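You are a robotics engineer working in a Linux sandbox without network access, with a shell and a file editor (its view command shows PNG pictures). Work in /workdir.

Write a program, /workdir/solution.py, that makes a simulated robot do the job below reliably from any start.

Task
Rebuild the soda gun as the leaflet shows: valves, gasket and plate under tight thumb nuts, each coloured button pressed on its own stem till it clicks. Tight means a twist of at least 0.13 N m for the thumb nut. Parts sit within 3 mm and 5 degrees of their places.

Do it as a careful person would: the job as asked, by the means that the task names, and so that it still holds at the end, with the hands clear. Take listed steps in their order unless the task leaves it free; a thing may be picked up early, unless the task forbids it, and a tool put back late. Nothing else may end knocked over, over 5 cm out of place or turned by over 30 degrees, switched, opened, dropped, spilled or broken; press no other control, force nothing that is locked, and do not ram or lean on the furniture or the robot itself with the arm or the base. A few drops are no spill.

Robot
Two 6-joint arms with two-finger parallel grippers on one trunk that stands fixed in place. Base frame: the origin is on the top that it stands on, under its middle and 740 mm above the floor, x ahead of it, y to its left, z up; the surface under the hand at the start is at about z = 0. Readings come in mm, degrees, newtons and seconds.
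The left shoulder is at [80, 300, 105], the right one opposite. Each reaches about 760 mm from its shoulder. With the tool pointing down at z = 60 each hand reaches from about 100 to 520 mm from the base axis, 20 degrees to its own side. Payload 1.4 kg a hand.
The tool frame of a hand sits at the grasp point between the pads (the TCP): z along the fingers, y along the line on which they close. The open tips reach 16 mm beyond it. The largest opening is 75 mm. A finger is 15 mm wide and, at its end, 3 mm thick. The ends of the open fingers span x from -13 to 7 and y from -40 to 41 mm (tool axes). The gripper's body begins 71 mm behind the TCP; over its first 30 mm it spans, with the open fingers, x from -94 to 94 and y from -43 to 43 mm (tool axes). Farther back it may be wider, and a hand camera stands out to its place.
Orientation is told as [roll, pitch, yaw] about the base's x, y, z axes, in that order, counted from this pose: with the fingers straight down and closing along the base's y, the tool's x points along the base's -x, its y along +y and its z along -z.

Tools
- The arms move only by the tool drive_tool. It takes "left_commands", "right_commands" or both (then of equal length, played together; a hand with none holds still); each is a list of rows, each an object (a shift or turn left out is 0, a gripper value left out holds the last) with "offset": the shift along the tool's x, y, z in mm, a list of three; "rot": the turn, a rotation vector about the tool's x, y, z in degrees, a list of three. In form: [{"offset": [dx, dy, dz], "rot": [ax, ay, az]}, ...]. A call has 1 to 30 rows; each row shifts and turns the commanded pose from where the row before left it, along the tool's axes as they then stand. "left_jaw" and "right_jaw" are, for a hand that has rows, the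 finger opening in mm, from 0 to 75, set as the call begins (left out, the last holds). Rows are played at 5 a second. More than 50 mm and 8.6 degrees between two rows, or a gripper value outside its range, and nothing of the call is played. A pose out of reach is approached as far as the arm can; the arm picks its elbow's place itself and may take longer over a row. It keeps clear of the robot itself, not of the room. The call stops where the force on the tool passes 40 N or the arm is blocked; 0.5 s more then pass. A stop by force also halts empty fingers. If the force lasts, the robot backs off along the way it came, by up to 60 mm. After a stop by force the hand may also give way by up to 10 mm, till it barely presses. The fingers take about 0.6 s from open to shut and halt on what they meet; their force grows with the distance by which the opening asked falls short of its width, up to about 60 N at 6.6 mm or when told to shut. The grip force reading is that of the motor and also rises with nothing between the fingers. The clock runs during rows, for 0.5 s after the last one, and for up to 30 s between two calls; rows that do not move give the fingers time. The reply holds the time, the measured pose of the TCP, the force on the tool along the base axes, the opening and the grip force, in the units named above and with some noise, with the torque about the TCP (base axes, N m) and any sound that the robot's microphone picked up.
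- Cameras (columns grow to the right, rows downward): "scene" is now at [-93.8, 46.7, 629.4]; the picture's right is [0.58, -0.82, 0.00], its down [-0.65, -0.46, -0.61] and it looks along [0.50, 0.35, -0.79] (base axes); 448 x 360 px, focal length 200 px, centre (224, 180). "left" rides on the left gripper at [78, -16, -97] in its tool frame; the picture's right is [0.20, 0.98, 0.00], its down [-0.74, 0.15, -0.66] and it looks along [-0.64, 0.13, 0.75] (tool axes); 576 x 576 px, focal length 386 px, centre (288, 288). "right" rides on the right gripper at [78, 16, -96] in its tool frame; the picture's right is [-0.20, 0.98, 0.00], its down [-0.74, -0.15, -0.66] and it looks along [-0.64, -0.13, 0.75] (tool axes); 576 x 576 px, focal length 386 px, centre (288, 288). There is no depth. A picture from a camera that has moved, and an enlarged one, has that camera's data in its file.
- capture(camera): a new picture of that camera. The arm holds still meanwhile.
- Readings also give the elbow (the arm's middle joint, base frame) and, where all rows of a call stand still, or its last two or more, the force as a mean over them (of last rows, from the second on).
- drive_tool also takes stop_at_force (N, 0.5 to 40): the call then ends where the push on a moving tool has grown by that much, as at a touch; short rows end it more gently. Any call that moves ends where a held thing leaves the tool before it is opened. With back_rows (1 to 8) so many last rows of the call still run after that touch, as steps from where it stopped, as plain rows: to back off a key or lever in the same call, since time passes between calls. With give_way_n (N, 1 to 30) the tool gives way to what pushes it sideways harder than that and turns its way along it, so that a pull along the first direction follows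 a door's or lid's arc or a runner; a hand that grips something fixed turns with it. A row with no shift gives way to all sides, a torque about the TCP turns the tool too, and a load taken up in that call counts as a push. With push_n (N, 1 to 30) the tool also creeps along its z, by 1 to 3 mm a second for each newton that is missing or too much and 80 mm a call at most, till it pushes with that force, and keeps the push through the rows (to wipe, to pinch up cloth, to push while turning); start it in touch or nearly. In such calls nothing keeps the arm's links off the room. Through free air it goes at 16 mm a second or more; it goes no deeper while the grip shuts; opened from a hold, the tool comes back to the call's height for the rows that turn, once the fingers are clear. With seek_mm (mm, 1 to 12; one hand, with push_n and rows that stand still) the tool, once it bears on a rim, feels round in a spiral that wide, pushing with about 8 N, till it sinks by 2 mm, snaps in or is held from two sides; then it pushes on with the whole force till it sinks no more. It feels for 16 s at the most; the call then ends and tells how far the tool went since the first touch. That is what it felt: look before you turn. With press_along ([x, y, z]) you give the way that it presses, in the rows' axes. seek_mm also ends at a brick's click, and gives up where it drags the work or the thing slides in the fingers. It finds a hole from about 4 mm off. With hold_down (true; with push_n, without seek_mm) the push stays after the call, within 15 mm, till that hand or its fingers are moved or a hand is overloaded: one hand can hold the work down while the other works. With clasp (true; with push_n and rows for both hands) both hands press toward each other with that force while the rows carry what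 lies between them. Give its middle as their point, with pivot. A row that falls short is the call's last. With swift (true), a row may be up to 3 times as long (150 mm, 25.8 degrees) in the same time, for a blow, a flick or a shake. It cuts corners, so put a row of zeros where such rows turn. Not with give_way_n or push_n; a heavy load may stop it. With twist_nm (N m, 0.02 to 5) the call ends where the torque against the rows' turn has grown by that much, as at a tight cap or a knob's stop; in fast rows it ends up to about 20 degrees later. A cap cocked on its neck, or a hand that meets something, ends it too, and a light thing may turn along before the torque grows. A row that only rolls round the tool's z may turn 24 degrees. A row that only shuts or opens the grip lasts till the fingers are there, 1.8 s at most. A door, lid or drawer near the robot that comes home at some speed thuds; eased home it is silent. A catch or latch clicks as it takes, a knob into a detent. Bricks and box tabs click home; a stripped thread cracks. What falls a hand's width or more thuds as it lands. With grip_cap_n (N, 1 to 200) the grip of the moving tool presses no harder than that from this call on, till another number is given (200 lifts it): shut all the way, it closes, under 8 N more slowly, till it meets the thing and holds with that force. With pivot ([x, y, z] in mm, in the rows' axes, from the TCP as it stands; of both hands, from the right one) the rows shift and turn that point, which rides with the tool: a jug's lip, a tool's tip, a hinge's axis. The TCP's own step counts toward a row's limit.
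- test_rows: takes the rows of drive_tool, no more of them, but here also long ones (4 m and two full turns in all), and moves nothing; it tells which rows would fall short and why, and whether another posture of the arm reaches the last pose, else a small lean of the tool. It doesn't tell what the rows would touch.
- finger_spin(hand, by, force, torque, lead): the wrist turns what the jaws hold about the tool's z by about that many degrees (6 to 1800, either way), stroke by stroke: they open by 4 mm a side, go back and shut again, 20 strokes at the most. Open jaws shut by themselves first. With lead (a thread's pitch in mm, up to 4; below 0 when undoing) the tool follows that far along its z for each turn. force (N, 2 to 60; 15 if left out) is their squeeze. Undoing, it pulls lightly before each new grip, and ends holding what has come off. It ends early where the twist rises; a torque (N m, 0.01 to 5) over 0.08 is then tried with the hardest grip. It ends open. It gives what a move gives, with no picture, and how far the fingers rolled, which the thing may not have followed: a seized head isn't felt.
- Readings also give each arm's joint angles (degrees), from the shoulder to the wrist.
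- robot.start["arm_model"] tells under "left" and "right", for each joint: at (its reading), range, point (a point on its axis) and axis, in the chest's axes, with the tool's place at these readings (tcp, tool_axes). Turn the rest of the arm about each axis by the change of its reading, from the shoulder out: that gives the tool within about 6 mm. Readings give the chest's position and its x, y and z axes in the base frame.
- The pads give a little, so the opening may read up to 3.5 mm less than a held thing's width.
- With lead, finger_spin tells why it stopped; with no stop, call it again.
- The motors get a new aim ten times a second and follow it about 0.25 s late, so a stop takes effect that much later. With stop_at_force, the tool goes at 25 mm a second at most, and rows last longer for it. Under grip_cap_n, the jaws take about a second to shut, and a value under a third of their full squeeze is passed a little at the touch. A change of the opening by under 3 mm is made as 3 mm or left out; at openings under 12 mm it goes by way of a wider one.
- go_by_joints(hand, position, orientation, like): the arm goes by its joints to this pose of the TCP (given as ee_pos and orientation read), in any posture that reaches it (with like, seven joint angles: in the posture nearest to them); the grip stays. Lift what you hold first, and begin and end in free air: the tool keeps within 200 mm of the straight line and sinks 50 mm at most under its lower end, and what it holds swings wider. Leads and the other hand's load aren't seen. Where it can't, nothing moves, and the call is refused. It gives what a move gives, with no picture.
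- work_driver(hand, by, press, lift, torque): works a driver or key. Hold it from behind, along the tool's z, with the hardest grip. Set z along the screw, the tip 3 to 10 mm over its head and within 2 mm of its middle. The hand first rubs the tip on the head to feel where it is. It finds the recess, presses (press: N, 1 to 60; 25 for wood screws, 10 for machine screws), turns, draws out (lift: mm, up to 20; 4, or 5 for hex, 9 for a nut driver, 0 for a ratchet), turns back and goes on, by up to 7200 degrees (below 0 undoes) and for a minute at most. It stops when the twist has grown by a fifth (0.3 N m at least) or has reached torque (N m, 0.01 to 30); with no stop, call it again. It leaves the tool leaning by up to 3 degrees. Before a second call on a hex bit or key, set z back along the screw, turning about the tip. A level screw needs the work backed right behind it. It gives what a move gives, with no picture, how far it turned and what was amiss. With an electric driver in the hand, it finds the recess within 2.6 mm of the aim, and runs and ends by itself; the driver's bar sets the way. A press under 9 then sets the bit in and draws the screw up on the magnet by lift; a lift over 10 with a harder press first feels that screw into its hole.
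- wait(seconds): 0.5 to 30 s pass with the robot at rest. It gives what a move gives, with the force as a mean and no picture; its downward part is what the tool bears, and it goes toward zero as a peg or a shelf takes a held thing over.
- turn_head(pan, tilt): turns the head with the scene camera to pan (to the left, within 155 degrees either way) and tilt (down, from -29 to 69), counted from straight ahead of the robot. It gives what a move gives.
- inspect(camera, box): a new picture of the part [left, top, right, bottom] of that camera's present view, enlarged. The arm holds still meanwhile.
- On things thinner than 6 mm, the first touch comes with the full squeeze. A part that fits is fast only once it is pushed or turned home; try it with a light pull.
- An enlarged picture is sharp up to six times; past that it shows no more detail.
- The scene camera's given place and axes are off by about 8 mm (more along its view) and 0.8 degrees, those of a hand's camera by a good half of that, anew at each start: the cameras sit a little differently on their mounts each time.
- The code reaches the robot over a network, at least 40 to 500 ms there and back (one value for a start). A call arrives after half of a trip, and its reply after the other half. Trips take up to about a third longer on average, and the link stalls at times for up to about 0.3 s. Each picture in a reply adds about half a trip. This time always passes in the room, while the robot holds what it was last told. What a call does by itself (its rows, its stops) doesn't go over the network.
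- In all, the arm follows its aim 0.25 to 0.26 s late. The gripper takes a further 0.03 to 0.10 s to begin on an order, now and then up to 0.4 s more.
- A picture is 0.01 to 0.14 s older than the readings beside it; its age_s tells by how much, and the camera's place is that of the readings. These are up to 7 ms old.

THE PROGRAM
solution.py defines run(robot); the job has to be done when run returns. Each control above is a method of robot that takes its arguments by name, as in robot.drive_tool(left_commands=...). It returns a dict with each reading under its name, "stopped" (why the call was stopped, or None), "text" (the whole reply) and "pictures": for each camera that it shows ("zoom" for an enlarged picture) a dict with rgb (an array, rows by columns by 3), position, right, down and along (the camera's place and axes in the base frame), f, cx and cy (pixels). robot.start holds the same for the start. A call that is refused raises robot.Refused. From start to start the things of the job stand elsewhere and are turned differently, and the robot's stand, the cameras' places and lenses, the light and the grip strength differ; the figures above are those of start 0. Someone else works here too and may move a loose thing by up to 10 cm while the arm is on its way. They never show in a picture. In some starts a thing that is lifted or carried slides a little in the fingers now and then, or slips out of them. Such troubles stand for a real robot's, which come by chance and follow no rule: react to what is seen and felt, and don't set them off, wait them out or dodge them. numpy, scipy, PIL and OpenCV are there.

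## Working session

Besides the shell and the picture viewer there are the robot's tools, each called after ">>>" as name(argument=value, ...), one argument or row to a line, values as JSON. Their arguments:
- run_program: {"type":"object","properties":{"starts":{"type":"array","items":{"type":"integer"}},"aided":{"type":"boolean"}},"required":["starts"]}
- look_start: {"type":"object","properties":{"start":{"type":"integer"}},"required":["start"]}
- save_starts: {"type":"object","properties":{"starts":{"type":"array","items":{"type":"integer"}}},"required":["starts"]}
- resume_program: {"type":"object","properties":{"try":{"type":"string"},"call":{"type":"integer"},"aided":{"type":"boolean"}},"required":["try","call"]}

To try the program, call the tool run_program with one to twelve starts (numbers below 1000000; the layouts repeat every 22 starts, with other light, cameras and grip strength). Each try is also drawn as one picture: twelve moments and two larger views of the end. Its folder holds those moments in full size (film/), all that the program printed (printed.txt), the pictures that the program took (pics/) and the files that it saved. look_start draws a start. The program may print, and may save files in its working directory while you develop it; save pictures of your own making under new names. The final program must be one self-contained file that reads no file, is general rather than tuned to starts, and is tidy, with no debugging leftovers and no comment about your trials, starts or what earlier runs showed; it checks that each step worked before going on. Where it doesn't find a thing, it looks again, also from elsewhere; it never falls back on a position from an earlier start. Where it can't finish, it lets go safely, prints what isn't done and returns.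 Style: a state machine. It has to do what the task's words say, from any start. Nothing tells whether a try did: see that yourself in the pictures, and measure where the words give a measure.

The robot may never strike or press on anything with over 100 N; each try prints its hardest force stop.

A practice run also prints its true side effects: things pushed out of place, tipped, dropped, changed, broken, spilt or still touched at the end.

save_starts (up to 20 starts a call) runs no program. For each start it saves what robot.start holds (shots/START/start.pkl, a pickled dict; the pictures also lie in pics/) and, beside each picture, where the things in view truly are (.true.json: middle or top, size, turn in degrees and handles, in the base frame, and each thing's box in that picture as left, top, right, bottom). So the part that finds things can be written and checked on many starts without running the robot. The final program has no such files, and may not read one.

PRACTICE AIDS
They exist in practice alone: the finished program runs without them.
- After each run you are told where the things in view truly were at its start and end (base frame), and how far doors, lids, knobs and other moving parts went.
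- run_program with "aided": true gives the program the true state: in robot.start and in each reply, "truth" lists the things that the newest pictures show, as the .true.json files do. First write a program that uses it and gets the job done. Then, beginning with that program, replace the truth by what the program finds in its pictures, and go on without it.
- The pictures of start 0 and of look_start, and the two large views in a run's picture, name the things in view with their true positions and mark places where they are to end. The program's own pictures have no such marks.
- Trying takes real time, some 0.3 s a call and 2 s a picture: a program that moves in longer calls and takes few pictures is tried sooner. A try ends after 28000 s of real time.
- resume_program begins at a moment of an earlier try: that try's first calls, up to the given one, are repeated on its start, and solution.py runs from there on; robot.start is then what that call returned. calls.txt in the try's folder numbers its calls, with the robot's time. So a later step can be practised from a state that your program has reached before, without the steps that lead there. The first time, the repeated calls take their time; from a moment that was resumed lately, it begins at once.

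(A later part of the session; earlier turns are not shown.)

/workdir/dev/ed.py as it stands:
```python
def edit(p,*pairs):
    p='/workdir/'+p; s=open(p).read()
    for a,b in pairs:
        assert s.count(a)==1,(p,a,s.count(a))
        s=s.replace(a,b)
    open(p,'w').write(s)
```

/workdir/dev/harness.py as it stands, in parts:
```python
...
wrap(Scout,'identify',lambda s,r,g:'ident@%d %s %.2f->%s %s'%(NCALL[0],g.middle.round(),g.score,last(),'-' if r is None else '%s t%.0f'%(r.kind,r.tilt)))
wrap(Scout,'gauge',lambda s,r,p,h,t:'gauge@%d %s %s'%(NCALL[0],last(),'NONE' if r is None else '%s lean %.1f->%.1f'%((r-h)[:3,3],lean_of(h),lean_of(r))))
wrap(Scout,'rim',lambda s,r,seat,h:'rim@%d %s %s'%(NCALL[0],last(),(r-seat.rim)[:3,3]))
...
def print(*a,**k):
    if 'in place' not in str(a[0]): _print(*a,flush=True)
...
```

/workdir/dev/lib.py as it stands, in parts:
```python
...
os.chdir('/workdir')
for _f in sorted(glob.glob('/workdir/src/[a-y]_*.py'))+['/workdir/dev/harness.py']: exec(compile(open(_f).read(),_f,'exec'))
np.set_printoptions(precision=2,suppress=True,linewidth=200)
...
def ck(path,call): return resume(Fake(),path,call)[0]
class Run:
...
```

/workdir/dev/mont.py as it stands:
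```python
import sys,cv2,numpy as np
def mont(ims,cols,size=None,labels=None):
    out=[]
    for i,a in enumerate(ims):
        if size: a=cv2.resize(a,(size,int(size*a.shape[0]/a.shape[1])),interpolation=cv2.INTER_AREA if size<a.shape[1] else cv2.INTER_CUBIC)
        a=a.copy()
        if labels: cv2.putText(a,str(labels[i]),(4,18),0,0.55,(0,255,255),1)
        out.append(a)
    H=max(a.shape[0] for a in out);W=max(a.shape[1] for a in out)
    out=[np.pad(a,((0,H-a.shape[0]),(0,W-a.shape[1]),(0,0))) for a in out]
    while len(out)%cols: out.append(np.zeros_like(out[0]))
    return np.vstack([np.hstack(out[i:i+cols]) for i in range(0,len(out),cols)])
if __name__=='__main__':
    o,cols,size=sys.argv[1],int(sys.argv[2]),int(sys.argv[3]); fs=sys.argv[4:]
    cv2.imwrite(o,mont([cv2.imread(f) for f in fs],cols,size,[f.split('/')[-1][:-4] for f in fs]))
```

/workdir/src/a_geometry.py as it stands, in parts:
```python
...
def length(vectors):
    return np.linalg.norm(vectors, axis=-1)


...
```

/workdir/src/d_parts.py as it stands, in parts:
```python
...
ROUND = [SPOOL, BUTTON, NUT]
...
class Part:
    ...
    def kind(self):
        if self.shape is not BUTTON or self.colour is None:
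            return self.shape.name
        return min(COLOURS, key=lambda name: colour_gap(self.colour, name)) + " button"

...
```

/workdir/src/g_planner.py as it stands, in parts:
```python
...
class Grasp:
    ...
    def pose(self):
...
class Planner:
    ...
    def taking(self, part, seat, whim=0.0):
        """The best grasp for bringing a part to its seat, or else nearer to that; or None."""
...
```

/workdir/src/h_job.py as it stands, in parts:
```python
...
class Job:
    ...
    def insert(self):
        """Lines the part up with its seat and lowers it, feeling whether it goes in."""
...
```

>>> run_program(
  starts=[9,10,14,17,11,12,13,15,16,18,19,2],
  aided=true,
)

```text
start 9: the program crashed; ended at 167 s after 84 calls; force stops 0; side effects: gun valve6 is still touched; picture: runs/028_start9/film.png
truly, at the start (base frame, mm): valve spool middle [424.0, 354.0, 19.0], turned -15.0 degrees; valve spool middle [408.0, 159.0, 19.0], turned -59.0 degrees; gun gasket middle [485.0, 351.0, 13.0], turned -90.0 degrees; button plate middle [486.0, 130.0, 14.0], turned -90.0 degrees; thumb nut middle [138.0, 41.0, 10.0], turned -119.0 degrees; thumb nut middle [270.0, 134.0, 10.0], turned 71.0 degrees; bar torch middle [398.0, -389.0, 54.0], turned -30.0 degrees; snuffer lid middle [475.0, -245.0, 35.0], turned -90.0 degrees; serving slate middle [360.0, -225.0, 9.0], turned -90.0 degrees; gasket rest middle [485.0, 351.0, 6.0], turned -90.0 degrees; brass chimney middle [255.0, -255.0, 14.0], turned -90.0 degrees; plate rest middle [486.0, 130.0, 6.0], turned -90.0 degrees; soda gun leaflet middle [629.0, 280.0, 133.0], turned -90.0 degrees; valve holder middle [370.0, 495.0, 9.0], turned -90.0 degrees; rim seal middle [255.0, -155.0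, 6.0], turned -90.0 degrees; smoke top middle [475.0, -105.0, 18.0], turned -90.0 degrees
truly, at the end (base frame, mm): valve spool middle [220.0, 249.0, 19.0], turned 15.0 degrees; valve spool middle [257.0, 268.0, 19.0], turned -75.0 degrees; valve spool middle [424.0, 354.0, 19.0], turned -15.0 degrees; valve spool middle [240.0, 220.0, 19.0], turned 113.0 degrees; valve spool middle [375.0, 322.0, 101.0], turned 20.0 degrees; gun gasket middle [485.0, 351.0, 13.0], turned -90.0 degrees; button plate middle [486.0, 130.0, 14.0], turned -90.0 degrees; thumb nut middle [138.0, 41.0, 10.0], turned -119.0 degrees; thumb nut middle [270.0, 134.0, 10.0], turned 71.0 degrees; brown button middle [205.0, 191.0, 7.0], turned -137.0 degrees; red button middle [239.0, 326.0, 7.0], turned 0.0 degrees; bar torch middle [398.0, -389.0, 54.0], turned -30.0 degrees; snuffer lid middle [475.0, -245.0, 35.0], turned -90.0 degrees; serving slate middle [360.0, -225.0, 9.0], turned -90.0 degrees; gasket rest middle [485.0, 351.0, 6.0], turned -90.0 degrees; brass chimney middle [255.0, -255.0, 14.0], turned -90.0 degrees
calls 84 real 207 cpu 18
Traceback (most recent call last):
  File "solution.py", line 2196, in run
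    if 'arm_model' in robot.start: job=Job(Spy(robot)); return drive(job,job.survey)
                                                               ~~~~~^^^^^^^^^^^^^^^^
  File "solution.py", line 2187, in drive
    try: state=state()
               ~~~~~^^
  File "solution.py", line 1919, in gauge
    before, hold = self.hold, self.scout.gauge(self.part, self.hold, trust=0.01)
                              ~~~~~~~~~~~~~~~~^^^^^^^^^^^^^^^^^^^^^^^^^^^^^^^^^^
  File "solution.py", line 2135, in g
    r=f(self,*a,**k); NOTES.append(tell(self,r,*a)); return r
                                   ~~~~^^^^^^^^^^^
TypeError: <lambda>() missing 1 required positional argument: 't'

start 10: the program crashed; ended at 155 s after 92 calls; force stops 0; side effects: gun valve3 is still touched; picture: runs/028_start10/film.png
truly, at the start (base frame, mm): valve spool middle [409.0, 394.0, 19.0], turned 139.0 degrees; valve spool middle [415.0, 254.0, 19.0], turned -117.0 degrees; valve spool middle [519.0, 494.0, 19.0], turned 147.0 degrees; gun gasket middle [475.0, 340.0, 13.0], turned -90.0 degrees; button plate middle [464.0, 132.0, 14.0], turned -94.0 degrees; white button middle [404.0, 431.0, 7.0], turned -121.0 degrees; bar torch middle [398.0, -389.0, 54.0], turned -30.0 degrees; snuffer lid middle [475.0, -245.0, 35.0], turned -90.0 degrees; serving slate middle [360.0, -225.0, 9.0], turned -90.0 degrees; gasket rest middle [475.0, 340.0, 6.0], turned -90.0 degrees; brass chimney middle [255.0, -255.0, 14.0], turned -90.0 degrees; plate rest middle [464.0, 132.0, 6.0], turned -94.0 degrees; valve holder middle [370.0, 495.0, 9.0], turned -90.0 degrees; soda gun leaflet middle [621.0, 240.0, 133.0], turned -91.0 degrees; rim seal middle [255.0, -155.0, 6.0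], turned -90.0 degrees; smoke top middle [475.0, -105.0, 18.0], turned -90.0 degrees
truly, at the end (base frame, mm): valve spool middle [409.0, 394.0, 19.0], turned 139.0 degrees; valve spool middle [373.0, 323.0, 99.0], turned 34.0 degrees; valve spool middle [429.0, 580.0, 19.0], turned 103.0 degrees; gun gasket middle [475.0, 340.0, 13.0], turned -90.0 degrees; button plate middle [464.0, 132.0, 14.0], turned -94.0 degrees; thumb nut middle [292.0, 371.0, 10.0], turned -93.0 degrees; bar torch middle [398.0, -389.0, 54.0], turned -30.0 degrees; snuffer lid middle [475.0, -245.0, 35.0], turned -90.0 degrees; serving slate middle [360.0, -225.0, 9.0], turned -90.0 degrees; gasket rest middle [475.0, 340.0, 6.0], turned -90.0 degrees; brass chimney middle [255.0, -255.0, 14.0], turned -90.0 degrees; valve holder middle [370.0, 495.0, 9.0], turned -90.0 degrees; rim seal middle [255.0, -155.0, 6.0], turned -90.0 degrees; smoke top middle [475.0, -105.0, 18.0], turned -90.0 degrees; smoker leaflet middle [629.0, -225.0, 133.0], turned -90.0 degrees; soda gun leaflet middle [621.0, 240.0, 133.0], turned -91.0 degrees
calls 92 real 197 cpu 16
Traceback (most recent call last):
  File "solution.py", line 2196, in run
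    if 'arm_model' in robot.start: job=Job(Spy(robot)); return drive(job,job.survey)
                                                               ~~~~~^^^^^^^^^^^^^^^^
  File "solution.py", line 2187, in drive
    try: state=state()
               ~~~~~^^
  File "solution.py", line 1919, in gauge
    before, hold = self.hold, self.scout.gauge(self.part, self.hold, trust=0.01)
                              ~~~~~~~~~~~~~~~~^^^^^^^^^^^^^^^^^^^^^^^^^^^^^^^^^^
  File "solution.py", line 2135, in g
    r=f(self,*a,**k); NOTES.append(tell(self,r,*a)); return r
                                   ~~~~^^^^^^^^^^^
TypeError: <lambda>() missing 1 required positional argument: 't'

start 14: the program crashed; ended at 154 s after 87 calls; force stops 0; side effects: gun valve5 is still touched; picture: runs/028_start14/film.png
truly, at the start (base frame, mm): valve spool middle [512.0, 526.0, 19.0], turned 25.0 degrees; valve spool middle [487.0, 483.0, 19.0], turned -42.0 degrees; valve spool middle [410.0, 312.0, 19.0], turned -102.0 degrees; gun gasket middle [470.0, 326.0, 13.0], turned -87.0 degrees; button plate middle [483.0, 82.0, 14.0], turned -92.0 degrees; thumb nut middle [240.0, 198.0, 10.0], turned 42.0 degrees; thumb nut middle [135.0, 219.0, 10.0], turned -100.0 degrees; yellow button middle [471.0, 204.0, 7.0], turned -145.0 degrees; red button middle [490.0, 447.0, 7.0], turned -178.0 degrees; bar torch middle [398.0, -389.0, 54.0], turned -30.0 degrees; snuffer lid middle [475.0, -245.0, 35.0], turned -90.0 degrees; serving slate middle [360.0, -225.0, 9.0], turned -90.0 degrees; gasket rest middle [470.0, 326.0, 6.0], turned -87.0 degrees; brass chimney middle [255.0, -255.0, 14.0], turned -90.0 degrees; soda gun leaflet middle [629.0, 280.0, 133.0],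 turned -90.0 degrees; smoke top middle [475.0, -105.0, 18.0], turned -90.0 degrees
truly, at the end (base frame, mm): valve spool middle [303.0, 153.0, 19.0], turned -8.0 degrees; valve spool middle [512.0, 526.0, 19.0], turned 25.0 degrees; valve spool middle [374.0, 321.0, 103.0], turned 1.0 degrees; valve spool middle [410.0, 312.0, 19.0], turned -102.0 degrees; gun gasket middle [470.0, 326.0, 13.0], turned -87.0 degrees; button plate middle [483.0, 82.0, 14.0], turned -92.0 degrees; thumb nut middle [240.0, 198.0, 10.0], turned 42.0 degrees; thumb nut middle [135.0, 219.0, 10.0], turned -100.0 degrees; brown button middle [258.0, 247.0, 7.0], turned -167.0 degrees; yellow button middle [471.0, 204.0, 7.0], turned -145.0 degrees; orange button middle [264.0, 398.0, 7.0], turned -133.0 degrees; bar torch middle [398.0, -389.0, 54.0], turned -30.0 degrees; snuffer lid middle [475.0, -245.0, 35.0], turned -90.0 degrees; serving slate middle [360.0, -225.0, 9.0], turned -90.0 degrees; gasket rest middle [470.0, 326.0, 6.0], turned -87.0 degrees; brass chimney middle [255.0, -255.0, 14.0], turned -90.0 degrees
calls 87 real 199 cpu 18
Traceback (most recent call last):
  File "solution.py", line 2196, in run
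    if 'arm_model' in robot.start: job=Job(Spy(robot)); return drive(job,job.survey)
                                                               ~~~~~^^^^^^^^^^^^^^^^
  File "solution.py", line 2187, in drive
    try: state=state()
               ~~~~~^^
  File "solution.py", line 1919, in gauge
    before, hold = self.hold, self.scout.gauge(self.part, self.hold, trust=0.01)
                              ~~~~~~~~~~~~~~~~^^^^^^^^^^^^^^^^^^^^^^^^^^^^^^^^^^
  File "solution.py", line 2135, in g
    r=f(self,*a,**k); NOTES.append(tell(self,r,*a)); return r
                                   ~~~~^^^^^^^^^^^
TypeError: <lambda>() missing 1 required positional argument: 't'

start 17: the program crashed; ended at 173 s after 90 calls; force stops 0; side effects: gun valve7 is still touched; picture: runs/028_start17/film.png
truly, at the start (base frame, mm): valve spool middle [365.0, 360.0, 19.0], turned 93.0 degrees; valve spool middle [372.0, 230.0, 5.0], turned 91.0 degrees; gun gasket middle [416.0, 330.0, 13.0], turned -89.0 degrees; button plate middle [419.0, 134.0, 14.0], turned -86.0 degrees; thumb nut middle [105.0, 136.0, 10.0], turned -153.0 degrees; snuffer lid middle [425.0, -245.0, 35.0], turned -90.0 degrees; gasket rest middle [416.0, 330.0, 6.0], turned -89.0 degrees; bar torch middle [348.0, -389.0, 54.0], turned -30.0 degrees; serving slate middle [310.0, -225.0, 9.0], turned -90.0 degrees; soda gun leaflet middle [579.0, 280.0, 133.0], turned -90.0 degrees; smoker leaflet middle [579.0, -225.0, 133.0], turned -90.0 degrees; plate rest middle [419.0, 134.0, 6.0], turned -86.0 degrees; smoke top middle [425.0, -105.0, 18.0], turned -90.0 degrees; brass chimney middle [205.0, -255.0, 14.0], turned -90.0 degrees; valve holder middle [337.0, 498.0, 9.0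], turned -94.0 degrees; rim seal middle [205.0, -155.0, 6.0], turned -90.0 degrees
truly, at the end (base frame, mm): valve spool middle [365.0, 360.0, 19.0], turned 93.0 degrees; valve spool middle [325.0, 321.0, 101.0], turned 113.0 degrees; gun gasket middle [416.0, 330.0, 13.0], turned -89.0 degrees; button plate middle [419.0, 134.0, 14.0], turned -86.0 degrees; thumb nut middle [105.0, 136.0, 10.0], turned -153.0 degrees; brown button middle [201.0, 210.0, 7.0], turned 20.0 degrees; yellow button middle [285.0, 75.0, 7.0], turned 126.0 degrees; blue button middle [230.0, 147.0, 7.0], turned 15.0 degrees; snuffer lid middle [425.0, -245.0, 35.0], turned -90.0 degrees; bar torch middle [348.0, -389.0, 54.0], turned -30.0 degrees; gasket rest middle [416.0, 330.0, 6.0], turned -89.0 degrees; serving slate middle [310.0, -225.0, 9.0], turned -90.0 degrees; smoker leaflet middle [579.0, -225.0, 133.0], turned -90.0 degrees; valve holder middle [337.0, 498.0, 9.0], turned -94.0 degrees; smoke top middle [425.0, -105.0, 18.0], turned -90.0 degrees; brass chimney middle [205.0, -255.0, 14.0], turned -90.0 degrees
calls 90 real 218 cpu 17
Traceback (most recent call last):
  File "solution.py", line 2196, in run
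    if 'arm_model' in robot.start: job=Job(Spy(robot)); return drive(job,job.survey)
                                                               ~~~~~^^^^^^^^^^^^^^^^
  File "solution.py", line 2187, in drive
    try: state=state()
               ~~~~~^^
  File "solution.py", line 1919, in gauge
    before, hold = self.hold, self.scout.gauge(self.part, self.hold, trust=0.01)
                              ~~~~~~~~~~~~~~~~^^^^^^^^^^^^^^^^^^^^^^^^^^^^^^^^^^
  File "solution.py", line 2135, in g
    r=f(self,*a,**k); NOTES.append(tell(self,r,*a)); return r
                                   ~~~~^^^^^^^^^^^
TypeError: <lambda>() missing 1 required positional argument: 't'

start 11: the program crashed; ended at 140 s after 85 calls; force stops 0; side effects: gun valve1 is still touched; picture: runs/028_start11/film.png
truly, at the start (base frame, mm): valve spool middle [407.0, 201.0, 19.0], turned 33.0 degrees; gun gasket middle [471.0, 309.0, 13.0], turned -88.0 degrees; button plate middle [464.0, 90.0, 14.0], turned -93.0 degrees; thumb nut middle [225.0, 197.0, 10.0], turned 122.0 degrees; thumb nut middle [191.0, 128.0, 10.0], turned 63.0 degrees; green button middle [408.0, 374.0, 7.0], turned 130.0 degrees; purple button middle [409.0, 243.0, 7.0], turned -144.0 degrees; bar torch middle [398.0, -389.0, 54.0], turned -30.0 degrees; snuffer lid middle [475.0, -245.0, 35.0], turned -90.0 degrees; gasket rest middle [471.0, 309.0, 6.0], turned -88.0 degrees; serving slate middle [360.0, -225.0, 9.0], turned -90.0 degrees; brass chimney middle [255.0, -255.0, 14.0], turned -90.0 degrees; soda gun leaflet middle [629.0, 280.0, 133.0], turned -90.0 degrees; valve holder middle [370.0, 495.0, 9.0], turned -90.0 degrees; rim seal middle [255.0, -155.0, 6.0], turned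 -90.0 degrees; smoke top middle [475.0, -105.0, 18.0], turned -90.0 degrees
truly, at the end (base frame, mm): valve spool middle [374.0, 322.0, 102.0], turned 74.0 degrees; valve spool middle [255.0, 239.0, 19.0], turned 127.0 degrees; gun gasket middle [471.0, 309.0, 13.0], turned -88.0 degrees; button plate middle [464.0, 90.0, 14.0], turned -93.0 degrees; thumb nut middle [225.0, 197.0, 10.0], turned 122.0 degrees; thumb nut middle [191.0, 128.0, 10.0], turned 63.0 degrees; brown button middle [280.0, 162.0, 7.0], turned 120.0 degrees; blue button middle [369.0, 72.0, 7.0], turned -107.0 degrees; bar torch middle [398.0, -389.0, 54.0], turned -30.0 degrees; snuffer lid middle [475.0, -245.0, 35.0], turned -90.0 degrees; serving slate middle [360.0, -225.0, 9.0], turned -90.0 degrees; gasket rest middle [471.0, 309.0, 6.0], turned -88.0 degrees; brass chimney middle [255.0, -255.0, 14.0], turned -90.0 degrees; valve holder middle [370.0, 495.0, 9.0], turned -90.0 degrees; rim seal middle [255.0, -155.0, 6.0], turned -90.0 degrees; smoke top middle [475.0, -105.0, 18.0], turned -90.0 degrees
calls 85 real 180 cpu 16
Traceback (most recent call last):
  File "solution.py", line 2196, in run
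    if 'arm_model' in robot.start: job=Job(Spy(robot)); return drive(job,job.survey)
                                                               ~~~~~^^^^^^^^^^^^^^^^
  File "solution.py", line 2187, in drive
    try: state=state()
               ~~~~~^^
  File "solution.py", line 1919, in gauge
    before, hold = self.hold, self.scout.gauge(self.part, self.hold, trust=0.01)
                              ~~~~~~~~~~~~~~~~^^^^^^^^^^^^^^^^^^^^^^^^^^^^^^^^^^
  File "solution.py", line 2135, in g
    r=f(self,*a,**k); NOTES.append(tell(self,r,*a)); return r
                                   ~~~~^^^^^^^^^^^
TypeError: <lambda>() missing 1 required positional argument: 't'

start 12: the program crashed; ended at 148 s after 85 calls; force stops 0; side effects: gun valve4 is still touched; picture: runs/028_start12/film.png
truly, at the start (base frame, mm): valve spool middle [423.0, 421.0, 19.0], turned 27.0 degrees; gun gasket middle [475.0, 340.0, 13.0], turned -90.0 degrees; button plate middle [475.0, 130.0, 14.0], turned -90.0 degrees; thumb nut middle [414.0, 138.0, 10.0], turned 164.0 degrees; green button middle [416.0, 261.0, 7.0], turned 119.0 degrees; bar torch middle [398.0, -389.0, 54.0], turned -30.0 degrees; snuffer lid middle [475.0, -245.0, 35.0], turned -90.0 degrees; serving slate middle [360.0, -225.0, 9.0], turned -90.0 degrees; gasket rest middle [475.0, 340.0, 6.0], turned -90.0 degrees; brass chimney middle [255.0, -255.0, 14.0], turned -90.0 degrees; plate rest middle [475.0, 130.0, 6.0], turned -90.0 degrees; valve holder middle [370.0, 495.0, 9.0], turned -90.0 degrees; soda gun leaflet middle [631.0, 274.0, 133.0], turned -90.0 degrees; rim seal middle [255.0, -155.0, 6.0], turned -90.0 degrees; smoke top middle [475.0, -105.0, 18.0], turned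 -90.0 degrees; smoker leaflet middle [629.0, -225.0, 133.0], turned -90.0 degrees
truly, at the end (base frame, mm): valve spool middle [398.0, 614.0, 19.0], turned 25.0 degrees; valve spool middle [374.0, 322.0, 98.0], turned 14.0 degrees; valve spool middle [432.0, 582.0, 19.0], turned 160.0 degrees; gun gasket middle [475.0, 340.0, 13.0], turned -90.0 degrees; button plate middle [475.0, 130.0, 14.0], turned -90.0 degrees; bar torch middle [398.0, -389.0, 54.0], turned -30.0 degrees; snuffer lid middle [475.0, -245.0, 35.0], turned -90.0 degrees; serving slate middle [360.0, -225.0, 9.0], turned -90.0 degrees; gasket rest middle [475.0, 340.0, 6.0], turned -90.0 degrees; brass chimney middle [255.0, -255.0, 14.0], turned -90.0 degrees; valve holder middle [370.0, 495.0, 9.0], turned -90.0 degrees; rim seal middle [255.0, -155.0, 6.0], turned -90.0 degrees; smoke top middle [475.0, -105.0, 18.0], turned -90.0 degrees; smoker leaflet middle [629.0, -225.0, 133.0], turned -90.0 degrees; soda gun leaflet middle [631.0, 274.0, 133.0], turned -90.0 degrees; ice block middle [380.0, -45.0, 22.0], turned -78.0 degrees
calls 85 real 184 cpu 17
Traceback (most recent call last):
  File "solution.py", line 2196, in run
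    if 'arm_model' in robot.start: job=Job(Spy(robot)); return drive(job,job.survey)
                                                               ~~~~~^^^^^^^^^^^^^^^^
  File "solution.py", line 2187, in drive
    try: state=state()
               ~~~~~^^
  File "solution.py", line 1919, in gauge
    before, hold = self.hold, self.scout.gauge(self.part, self.hold, trust=0.01)
                              ~~~~~~~~~~~~~~~~^^^^^^^^^^^^^^^^^^^^^^^^^^^^^^^^^^
  File "solution.py", line 2135, in g
    r=f(self,*a,**k); NOTES.append(tell(self,r,*a)); return r
                                   ~~~~^^^^^^^^^^^
TypeError: <lambda>() missing 1 required positional argument: 't'

start 13: the program crashed; ended at 141 s after 85 calls; force stops 0; side effects: gun valve0 is still touched; picture: runs/028_start13/film.png
truly, at the start (base frame, mm): valve spool middle [481.0, 483.0, 19.0], turned -73.0 degrees; gun gasket middle [470.0, 319.0, 13.0], turned -90.0 degrees; button plate middle [463.0, 85.0, 14.0], turned -89.0 degrees; thumb nut middle [234.0, 305.0, 10.0], turned -153.0 degrees; bar torch middle [398.0, -389.0, 54.0], turned -30.0 degrees; snuffer lid middle [475.0, -245.0, 35.0], turned -90.0 degrees; gasket rest middle [470.0, 319.0, 6.0], turned -90.0 degrees; serving slate middle [360.0, -225.0, 9.0], turned -90.0 degrees; brass chimney middle [255.0, -255.0, 14.0], turned -90.0 degrees; valve holder middle [370.0, 495.0, 9.0], turned -90.0 degrees; soda gun leaflet middle [616.0, 364.0, 133.0], turned -90.0 degrees; smoke top middle [475.0, -105.0, 18.0], turned -90.0 degrees; rim seal middle [255.0, -155.0, 6.0], turned -90.0 degrees; smoker leaflet middle [629.0, -225.0, 133.0], turned -90.0 degrees; plate rest middle [463.0, 85.0, 6.0],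 turned -89.0 degrees; ice block middle [380.0, -45.0, 22.0], turned -78.0 degrees
truly, at the end (base frame, mm): valve spool middle [376.0, 320.0, 101.0], turned -122.0 degrees; valve spool middle [252.0, 266.0, 19.0], turned 83.0 degrees; valve spool middle [227.0, 236.0, 19.0], turned -78.0 degrees; gun gasket middle [470.0, 319.0, 13.0], turned -90.0 degrees; button plate middle [463.0, 85.0, 14.0], turned -89.0 degrees; thumb nut middle [234.0, 305.0, 10.0], turned -153.0 degrees; brown button middle [286.0, 293.0, 7.0], turned -42.0 degrees; green button middle [291.0, 108.0, 7.0], turned 24.0 degrees; yellow button middle [328.0, 74.0, 7.0], turned -61.0 degrees; bar torch middle [398.0, -389.0, 54.0], turned -30.0 degrees; snuffer lid middle [475.0, -245.0, 35.0], turned -90.0 degrees; serving slate middle [360.0, -225.0, 9.0], turned -90.0 degrees; gasket rest middle [470.0, 319.0, 6.0], turned -90.0 degrees; brass chimney middle [255.0, -255.0, 14.0], turned -90.0 degrees; valve holder middle [370.0, 495.0, 9.0], turned -90.0 degrees; smoke top middle [475.0, -105.0, 18.0], turned -90.0 degrees
calls 85 real 193 cpu 18
Traceback (most recent call last):
  File "solution.py", line 2196, in run
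    if 'arm_model' in robot.start: job=Job(Spy(robot)); return drive(job,job.survey)
                                                               ~~~~~^^^^^^^^^^^^^^^^
  File "solution.py", line 2187, in drive
    try: state=state()
               ~~~~~^^
  File "solution.py", line 1919, in gauge
    before, hold = self.hold, self.scout.gauge(self.part, self.hold, trust=0.01)
                              ~~~~~~~~~~~~~~~~^^^^^^^^^^^^^^^^^^^^^^^^^^^^^^^^^^
  File "solution.py", line 2135, in g
    r=f(self,*a,**k); NOTES.append(tell(self,r,*a)); return r
                                   ~~~~^^^^^^^^^^^
TypeError: <lambda>() missing 1 required positional argument: 't'

start 15: the program crashed; ended at 141 s after 97 calls; force stops 0; side effects: gun valve0 is still touched; picture: runs/028_start15/film.png
truly, at the start (base frame, mm): valve spool middle [171.0, 554.0, 19.0], turned -58.0 degrees; valve spool middle [380.0, 611.0, 19.0], turned 58.0 degrees; gun gasket middle [482.0, 336.0, 13.0], turned -91.0 degrees; button plate middle [482.0, 82.0, 14.0], turned -92.0 degrees; white button middle [297.0, 603.0, 7.0], turned -73.0 degrees; bar torch middle [398.0, -389.0, 54.0], turned -30.0 degrees; snuffer lid middle [475.0, -245.0, 35.0], turned -90.0 degrees; serving slate middle [360.0, -225.0, 9.0], turned -90.0 degrees; brass chimney middle [255.0, -255.0, 14.0], turned -90.0 degrees; rim seal middle [255.0, -155.0, 6.0], turned -90.0 degrees; smoke top middle [475.0, -105.0, 18.0], turned -90.0 degrees; smoker leaflet middle [629.0, -225.0, 133.0], turned -90.0 degrees; valve holder middle [370.0, 495.0, 9.0], turned -90.0 degrees; ice block middle [380.0, -45.0, 22.0], turned -78.0 degrees; ice dish middle [380.0, -45.0, 5.0], turned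 -90.0 degrees; rocks glass middle [270.0, -45.0, 42.0], turned -90.0 degrees
truly, at the end (base frame, mm): valve spool middle [375.0, 319.0, 101.0], turned -15.0 degrees; valve spool middle [217.0, 261.0, 19.0], turned 44.0 degrees; valve spool middle [291.0, 180.0, 19.0], turned 74.0 degrees; gun gasket middle [482.0, 336.0, 13.0], turned -91.0 degrees; button plate middle [482.0, 82.0, 14.0], turned -92.0 degrees; thumb nut middle [172.0, 137.0, 10.0], turned 100.0 degrees; thumb nut middle [279.0, 292.0, 10.0], turned 28.0 degrees; brown button middle [251.0, 153.0, 7.0], turned 28.0 degrees; green button middle [285.0, 60.0, 7.0], turned 144.0 degrees; yellow button middle [227.0, 221.0, 7.0], turned -54.0 degrees; red button middle [450.0, 220.0, 7.0], turned 96.0 degrees; bar torch middle [398.0, -389.0, 54.0], turned -30.0 degrees; snuffer lid middle [475.0, -245.0, 35.0], turned -90.0 degrees; serving slate middle [360.0, -225.0, 9.0], turned -90.0 degrees; gasket rest middle [482.0, 336.0, 6.0], turned -91.0 degrees; brass chimney middle [255.0, -255.0, 14.0], turned -90.0 degrees
calls 97 real 200 cpu 16
Traceback (most recent call last):
  File "solution.py", line 2196, in run
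    if 'arm_model' in robot.start: job=Job(Spy(robot)); return drive(job,job.survey)
                                                               ~~~~~^^^^^^^^^^^^^^^^
  File "solution.py", line 2187, in drive
    try: state=state()
               ~~~~~^^
  File "solution.py", line 1919, in gauge
    before, hold = self.hold, self.scout.gauge(self.part, self.hold, trust=0.01)
                              ~~~~~~~~~~~~~~~~^^^^^^^^^^^^^^^^^^^^^^^^^^^^^^^^^^
  File "solution.py", line 2135, in g
    r=f(self,*a,**k); NOTES.append(tell(self,r,*a)); return r
                                   ~~~~^^^^^^^^^^^
TypeError: <lambda>() missing 1 required positional argument: 't'

start 16: the program crashed; ended at 174 s after 86 calls; force stops 0; side effects: gun valve0 is still touched; picture: runs/028_start16/film.png
truly, at the start (base frame, mm): valve spool middle [374.0, 554.0, 19.0], turned -161.0 degrees; valve spool middle [353.0, 645.0, 19.0], turned 154.0 degrees; gun gasket middle [452.0, 347.0, 13.0], turned -86.0 degrees; button plate middle [479.0, 136.0, 14.0], turned -85.0 degrees; green button middle [515.0, 535.0, 7.0], turned -171.0 degrees; white button middle [431.0, 604.0, 7.0], turned 66.0 degrees; bar torch middle [398.0, -389.0, 54.0], turned -30.0 degrees; snuffer lid middle [475.0, -245.0, 35.0], turned -90.0 degrees; serving slate middle [360.0, -225.0, 9.0], turned -90.0 degrees; brass chimney middle [255.0, -255.0, 14.0], turned -90.0 degrees; rim seal middle [255.0, -155.0, 6.0], turned -90.0 degrees; smoke top middle [475.0, -105.0, 18.0], turned -90.0 degrees; smoker leaflet middle [629.0, -225.0, 133.0], turned -90.0 degrees; valve holder middle [370.0, 495.0, 9.0], turned -90.0 degrees; ice block middle [380.0, -45.0, 22.0],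 turned -78.0 degrees; ice dish middle [380.0, -45.0, 5.0], turned -90.0 degrees
truly, at the end (base frame, mm): valve spool middle [375.0, 321.0, 100.0], turned -55.0 degrees; valve spool middle [271.0, 246.0, 19.0], turned -101.0 degrees; valve spool middle [292.0, 189.0, 19.0], turned 110.0 degrees; valve spool middle [488.0, 468.0, 19.0], turned -61.0 degrees; valve spool middle [227.0, 381.0, 19.0], turned 70.0 degrees; gun gasket middle [452.0, 347.0, 13.0], turned -86.0 degrees; button plate middle [479.0, 136.0, 14.0], turned -85.0 degrees; green button middle [515.0, 535.0, 7.0], turned -171.0 degrees; orange button middle [238.0, 336.0, 7.0], turned 73.0 degrees; purple button middle [256.0, 430.0, 7.0], turned -99.0 degrees; bar torch middle [398.0, -389.0, 54.0], turned -30.0 degrees; snuffer lid middle [475.0, -245.0, 35.0], turned -90.0 degrees; serving slate middle [360.0, -225.0, 9.0], turned -90.0 degrees; gasket rest middle [452.0, 347.0, 6.0], turned -86.0 degrees; brass chimney middle [255.0, -255.0, 14.0], turned -90.0 degrees; valve holder middle [370.0, 495.0, 9.0], turned -90.0 degrees
calls 86 real 204 cpu 16
Traceback (most recent call last):
  File "solution.py", line 2196, in run
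    if 'arm_model' in robot.start: job=Job(Spy(robot)); return drive(job,job.survey)
                                                               ~~~~~^^^^^^^^^^^^^^^^
  File "solution.py", line 2187, in drive
    try: state=state()
               ~~~~~^^
  File "solution.py", line 1919, in gauge
    before, hold = self.hold, self.scout.gauge(self.part, self.hold, trust=0.01)
                              ~~~~~~~~~~~~~~~~^^^^^^^^^^^^^^^^^^^^^^^^^^^^^^^^^^
  File "solution.py", line 2135, in g
    r=f(self,*a,**k); NOTES.append(tell(self,r,*a)); return r
                                   ~~~~^^^^^^^^^^^
TypeError: <lambda>() missing 1 required positional argument: 't'

start 18: the program crashed; ended at 167 s after 83 calls; force stops 0; side effects: gun valve1 is still touched; picture: runs/028_start18/film.png
truly, at the start (base frame, mm): valve spool middle [414.0, 301.0, 19.0], turned -98.0 degrees; valve spool middle [411.0, 425.0, 19.0], turned -174.0 degrees; gun gasket middle [475.0, 340.0, 13.0], turned -90.0 degrees; button plate middle [458.0, 125.0, 14.0], turned -103.0 degrees; thumb nut middle [178.0, 107.0, 10.0], turned 105.0 degrees; thumb nut middle [117.0, 66.0, 10.0], turned 68.0 degrees; orange button middle [279.0, 61.0, 7.0], turned 103.0 degrees; bar torch middle [398.0, -389.0, 54.0], turned -30.0 degrees; gasket rest middle [475.0, 340.0, 6.0], turned -90.0 degrees; snuffer lid middle [475.0, -245.0, 35.0], turned -90.0 degrees; serving slate middle [360.0, -225.0, 9.0], turned -90.0 degrees; brass chimney middle [255.0, -255.0, 14.0], turned -90.0 degrees; plate rest middle [458.0, 125.0, 6.0], turned -103.0 degrees; soda gun leaflet middle [624.0, 275.0, 133.0], turned -92.0 degrees; valve holder middle [370.0, 495.0, 9.0],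 turned -90.0 degrees; smoke top middle [475.0, -105.0, 18.0], turned -90.0 degrees
truly, at the end (base frame, mm): valve spool middle [414.0, 301.0, 19.0], turned -98.0 degrees; valve spool middle [376.0, 321.0, 102.0], turned -170.0 degrees; valve spool middle [496.0, 600.0, 19.0], turned -96.0 degrees; valve spool middle [245.0, 270.0, 19.0], turned -176.0 degrees; valve spool middle [202.0, 365.0, 19.0], turned 37.0 degrees; valve spool middle [300.0, 269.0, 19.0], turned 125.0 degrees; gun gasket middle [475.0, 340.0, 13.0], turned -90.0 degrees; button plate middle [458.0, 125.0, 14.0], turned -103.0 degrees; thumb nut middle [178.0, 107.0, 10.0], turned 105.0 degrees; thumb nut middle [117.0, 66.0, 10.0], turned 68.0 degrees; brown button middle [237.0, 436.0, 7.0], turned -23.0 degrees; white button middle [425.0, 567.0, 7.0], turned 37.0 degrees; blue button middle [195.0, 194.0, 7.0], turned 138.0 degrees; orange button middle [279.0, 61.0, 7.0], turned 103.0 degrees; bar torch middle [398.0, -389.0, 54.0], turned -30.0 degrees; snuffer lid middle [475.0, -245.0, 35.0], turned -90.0 degrees
calls 83 real 202 cpu 18
Traceback (most recent call last):
  File "solution.py", line 2196, in run
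    if 'arm_model' in robot.start: job=Job(Spy(robot)); return drive(job,job.survey)
                                                               ~~~~~^^^^^^^^^^^^^^^^
  File "solution.py", line 2187, in drive
    try: state=state()
               ~~~~~^^
  File "solution.py", line 1919, in gauge
    before, hold = self.hold, self.scout.gauge(self.part, self.hold, trust=0.01)
                              ~~~~~~~~~~~~~~~~^^^^^^^^^^^^^^^^^^^^^^^^^^^^^^^^^^
  File "solution.py", line 2135, in g
    r=f(self,*a,**k); NOTES.append(tell(self,r,*a)); return r
                                   ~~~~^^^^^^^^^^^
TypeError: <lambda>() missing 1 required positional argument: 't'

start 19: the program crashed; ended at 174 s after 85 calls; force stops 0; side effects: gun valve6 is still touched; picture: runs/028_start19/film.png
truly, at the start (base frame, mm): valve spool middle [159.0, 561.0, 19.0], turned 85.0 degrees; valve spool middle [203.0, 563.0, 19.0], turned -118.0 degrees; valve spool middle [291.0, 605.0, 19.0], turned 148.0 degrees; valve spool middle [288.0, 575.0, 19.0], turned 54.0 degrees; valve spool middle [340.0, 564.0, 19.0], turned -90.0 degrees; gun gasket middle [432.0, 342.0, 13.0], turned -90.0 degrees; button plate middle [428.0, 88.0, 14.0], turned -88.0 degrees; thumb nut middle [209.0, 176.0, 10.0], turned -170.0 degrees; thumb nut middle [210.0, 282.0, 10.0], turned 3.0 degrees; yellow button middle [263.0, 62.0, 7.0], turned -92.0 degrees; blue button middle [157.0, 262.0, 7.0], turned 22.0 degrees; snuffer lid middle [425.0, -245.0, 35.0], turned -90.0 degrees; bar torch middle [348.0, -389.0, 54.0], turned -30.0 degrees; serving slate middle [310.0, -225.0, 9.0], turned -90.0 degrees; smoker leaflet middle [579.0, -225.0, 133.0], turned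 -90.0 degrees; valve holder middle [320.0, 495.0, 9.0], turned -90.0 degrees
truly, at the end (base frame, mm): valve spool middle [324.0, 321.0, 98.0], turned 140.0 degrees; gun gasket middle [432.0, 342.0, 13.0], turned -90.0 degrees; button plate middle [428.0, 88.0, 14.0], turned -88.0 degrees; thumb nut middle [209.0, 176.0, 10.0], turned -170.0 degrees; thumb nut middle [210.0, 282.0, 10.0], turned 3.0 degrees; yellow button middle [263.0, 62.0, 7.0], turned -92.0 degrees; white button middle [146.0, 336.0, 7.0], turned 129.0 degrees; red button middle [260.0, 128.0, 7.0], turned -148.0 degrees; blue button middle [157.0, 262.0, 7.0], turned 22.0 degrees; orange button middle [210.0, 217.0, 7.0], turned -78.0 degrees; purple button middle [217.0, 373.0, 7.0], turned -109.0 degrees; snuffer lid middle [425.0, -245.0, 35.0], turned -90.0 degrees; bar torch middle [348.0, -389.0, 54.0], turned -30.0 degrees; serving slate middle [310.0, -225.0, 9.0], turned -90.0 degrees; gasket rest middle [432.0, 342.0, 6.0], turned -90.0 degrees; smoker leaflet middle [579.0, -225.0, 133.0], turned -90.0 degrees
calls 85 real 210 cpu 18
Traceback (most recent call last):
  File "solution.py", line 2196, in run
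    if 'arm_model' in robot.start: job=Job(Spy(robot)); return drive(job,job.survey)
                                                               ~~~~~^^^^^^^^^^^^^^^^
  File "solution.py", line 2187, in drive
    try: state=state()
               ~~~~~^^
  File "solution.py", line 1919, in gauge
    before, hold = self.hold, self.scout.gauge(self.part, self.hold, trust=0.01)
                              ~~~~~~~~~~~~~~~~^^^^^^^^^^^^^^^^^^^^^^^^^^^^^^^^^^
  File "solution.py", line 2135, in g
    r=f(self,*a,**k); NOTES.append(tell(self,r,*a)); return r
                                   ~~~~^^^^^^^^^^^
TypeError: <lambda>() missing 1 required positional argument: 't'

start 2: the program crashed; ended at 136 s after 88 calls; force stops 0; side effects: gun valve4 is still touched; picture: runs/028_start2/film.png
truly, at the start (base frame, mm): valve spool middle [425.0, 409.0, 19.0], turned 112.0 degrees; valve spool middle [502.0, 499.0, 19.0], turned 169.0 degrees; gun gasket middle [480.0, 310.0, 13.0], turned -89.0 degrees; button plate middle [477.0, 89.0, 14.0], turned -83.0 degrees; thumb nut middle [119.0, 55.0, 10.0], turned 78.0 degrees; bar torch middle [398.0, -389.0, 54.0], turned -30.0 degrees; snuffer lid middle [475.0, -245.0, 35.0], turned -90.0 degrees; serving slate middle [360.0, -225.0, 9.0], turned -90.0 degrees; gasket rest middle [480.0, 310.0, 6.0], turned -89.0 degrees; brass chimney middle [255.0, -255.0, 14.0], turned -90.0 degrees; valve holder middle [370.0, 495.0, 9.0], turned -90.0 degrees; soda gun leaflet middle [629.0, 280.0, 133.0], turned -90.0 degrees; rim seal middle [255.0, -155.0, 6.0], turned -90.0 degrees; smoke top middle [475.0, -105.0, 18.0], turned -90.0 degrees; smoker leaflet middle [629.0, -225.0, 133.0], turned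 -90.0 degrees; ice block middle [380.0, -45.0, 22.0], turned -78.0 degrees
truly, at the end (base frame, mm): valve spool middle [374.0, 321.0, 97.0], turned 99.0 degrees; gun gasket middle [480.0, 310.0, 13.0], turned -89.0 degrees; button plate middle [477.0, 89.0, 14.0], turned -83.0 degrees; thumb nut middle [119.0, 55.0, 10.0], turned 78.0 degrees; bar torch middle [398.0, -389.0, 54.0], turned -30.0 degrees; snuffer lid middle [475.0, -245.0, 35.0], turned -90.0 degrees; serving slate middle [360.0, -225.0, 9.0], turned -90.0 degrees; gasket rest middle [480.0, 310.0, 6.0], turned -89.0 degrees; brass chimney middle [255.0, -255.0, 14.0], turned -90.0 degrees; valve holder middle [370.0, 495.0, 9.0], turned -90.0 degrees; rim seal middle [255.0, -155.0, 6.0], turned -90.0 degrees; smoke top middle [475.0, -105.0, 18.0], turned -90.0 degrees; smoker leaflet middle [629.0, -225.0, 133.0], turned -90.0 degrees; soda gun leaflet middle [629.0, 280.0, 133.0], turned -90.0 degrees; ice block middle [380.0, -45.0, 22.0], turned -78.0 degrees; ice dish middle [380.0, -45.0, 5.0], turned -90.0 degrees
calls 88 real 182 cpu 14
Traceback (most recent call last):
  File "solution.py", line 2196, in run
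    if 'arm_model' in robot.start: job=Job(Spy(robot)); return drive(job,job.survey)
                                                               ~~~~~^^^^^^^^^^^^^^^^
  File "solution.py", line 2187, in drive
    try: state=state()
               ~~~~~^^
  File "solution.py", line 1919, in gauge
    before, hold = self.hold, self.scout.gauge(self.part, self.hold, trust=0.01)
                              ~~~~~~~~~~~~~~~~^^^^^^^^^^^^^^^^^^^^^^^^^^^^^^^^^^
  File "solution.py", line 2135, in g
    r=f(self,*a,**k); NOTES.append(tell(self,r,*a)); return r
                                   ~~~~^^^^^^^^^^^
TypeError: <lambda>() missing 1 required positional argument: 't'
```

```bash
cd /workdir/dev; python3 - <<'E'
from ed import edit
edit('dev/harness.py',("        r=f(self,*a,**k); NOTES.append(tell(self,r,*a)); return r\n","""        r=f(self,*a,**k)
        try: NOTES.append(tell(self,r,*a))
        except Exception as e: NOTES.append('tell %s %r'%(name,e))
        return r
"""),("lambda s,r,p,h,t:","lambda s,r,p,h,*t:"))
E
cd ..; cat > dev/stock.py <<'E'
import sys; sys.path.insert(0,'/workdir/dev')
from lib import *
np.set_printoptions(precision=1,suppress=True,linewidth=220)
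for name in sys.argv[2:]:
    R=Run(name); c=min(int(f[2:-4]) for f in os.listdir('runs/'+name) if f.startswith('ck')); job=ck(name,c); b=job.bench
    T={}
    for v in R.D['views']:
        if v['call']<=c:
            for t in v['truth']:
                if any(k in t['name'] for k in ('spool','nut',' button')): T[tuple(np.round(np.array(t['centre'])/3).tolist())]=t
    P=[p for p in b.parts if p.shape in ROUND]; out=[]; errs=[]
    for t in T.values():
        p=min(P,key=lambda p:length(p.middle-t['centre'])); d=p.middle-t['centre']
        if length(d)>10: out.append('MISS %s %s t%s'%(t['name'],t['centre'],t.get('tilt')))
        else:
            errs.append(d); p.hit=1
            if p.kind.split()[0]!=t['name'].split()[0]: out.append('WRONG %s as %s'%(t['name'],p.kind))
    out+=['EXTRA %s %s %.2f'%(p.kind,p.middle,p.score) for p in P if not hasattr(p,'hit')]
    print(name,len(T),'gun',b.gun.pose[:2,3],'err',np.mean(errs,0)[:2],np.abs(errs).max(0)[:2],'min %.2f'%min(p.score for p in P),out)
    if sys.argv[1]=='plan':
        for p in b.parts:
            seat=[s for s in b.seats if s.kind==p.kind][0]; t=time.time(); g=job.planner.taking(p,seat)
            if g is None or time.time()-t>3: print('    ',p.kind,p.middle,NOTES[-1],'%.0fs'%(time.time()-t))
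E
export OMP_NUM_THREADS=1; (python3 dev/stock.py plan 028_start{9,10,11,12,13,14} > out/g0.txt 2>&1 & python3 dev/stock.py plan 028_start{15,16,17,18,19,2} > out/g1.txt 2>&1; wait); cat out/g0.txt out/g1.txt; grep -h -o '\[settle[^\]*\]\|\*\*.*' runs/028*/trace.txt | cut -c1-100
```

```text
028_start9 18 gun [359.4 279.7] err [ 0.  -0.2] [1.4 0.9] min 0.87 ['MISS valve spool [389.0, 404.0, 22.0] t0']
     white button [515.4 620.    7. ] grasp y0 p-24 r0 a3 sl o27 4s
028_start10 18 gun [359.1 280.7] err [-0.4  1. ] [3.9 3.6] min 0.88 ['MISS valve spool [114.0, 397.0, 5.0] t90']
028_start11 18 gun [358.9 281.3] err [-0.4  2.3] [5.  4.6] min 0.82 []
     green button [409.2 374.4   7. ] grasp y14 p8 r-10 a0 o27 8s
     purple button [408.  243.6   7. ] grasp y15 p8 r0 a3 sl o27 4s
028_start12 18 gun [359.5 279.5] err [0.2 0.1] [2.4 2.1] min 0.86 []
028_start13 18 gun [359.4 280.4] err [-0.2  1. ] [3.  2.4] min 0.76 []
     thumb nut [390.9 171.8  10. ] grasp y-1 p8 r-10 a3 o32 22s
     purple button [409.6 352.    7. ] grasp y-15 p0 r0 a3 o27 14s
028_start14 18 gun [360.4 278.3] err [-0.1 -2.9] [4.9 7.4] min 0.83 []
     valve [106.7 349.6  18.5] grasp y-42 p16 r10 a3 sl o19 23s
028_start15 18 gun [364.6 278.5] err [ 4.6 -1.8] [5.9 2.5] min 0.90 []
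028_start16 18 gun [360.1 277.8] err [ 0.6 -2.2] [1.4 3. ] min 0.85 []
028_start17 18 gun [309.4 281.4] err [0.4 2.6] [4.7 5.2] min 0.83 ['MISS valve spool [372.0, 230.0, 5.0] t90']
028_start18 18 gun [359.8 280.3] err [0.3 1. ] [2.8 2.7] min 0.80 []
028_start19 18 gun [303.1 279.7] err [-6.3 -0.2] [8.4 1.7] min 0.87 []
     white button [139.6 336.6   7. ] grasp y45 p8 r0 a0 o27 4s
028_start2 18 gun [359.8 280.3] err [ 0.1 -0.1] [1.  1.4] min 0.80 []
     orange button [131.7 261.2   7. ] grasp y45 p8 r0 a0 sl o27 12s
```

```bash
cd /workdir; ls; ls dev src; cat dev/build.sh; wc -l src/*.py
```

```text
dev
out
pics
runs
shots
solution.py
src
start0
dev:
ba1.py
ba2.py
build.sh
cal1.py
cal2.py
data.py
e1.py
e2.py
e3.py
e4.py
ed.py
fing.py
harness.py
head.py
head2.py
kin.py
l.py
lib.py
mont.py
old
p1.py
p2.py
p3.py
sheet.py
stock.py
t.py
t1.py
t10.py
t11.py
t12.py
t13.py
t14.py
t15.py
t16.py
t17.py
t18.py
t19.py
t2.py
t20.py
t21.py
t3.py
t4.py
t5.py
t6.py
t7.py
t8.py
t9.py
tr.py
v.py
x1.py
x2.py
x3.py
x4.py
x5.py
x6.py
x7.py
x8.py
x9.py

src:
a_geometry.py
b_arm.py
c_view.py
d_parts.py
e_bench.py
f_finder.py
g_planner.py
h_job.py
#!/bin/bash
cd /workdir; for f in src/[a-y]_*.py; do sed -e :a -e '/^\n*$/{$d;N;ba' -e '}' $f; echo; echo; done > solution.py
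cat dev/harness.py "$@" >> solution.py; python3 -m py_compile solution.py && rm -rf __pycache__
  152 src/a_geometry.py
  299 src/b_arm.py
  243 src/c_view.py
  375 src/d_parts.py
  220 src/e_bench.py
  279 src/f_finder.py
  218 src/g_planner.py
  316 src/h_job.py
 2102 total
```

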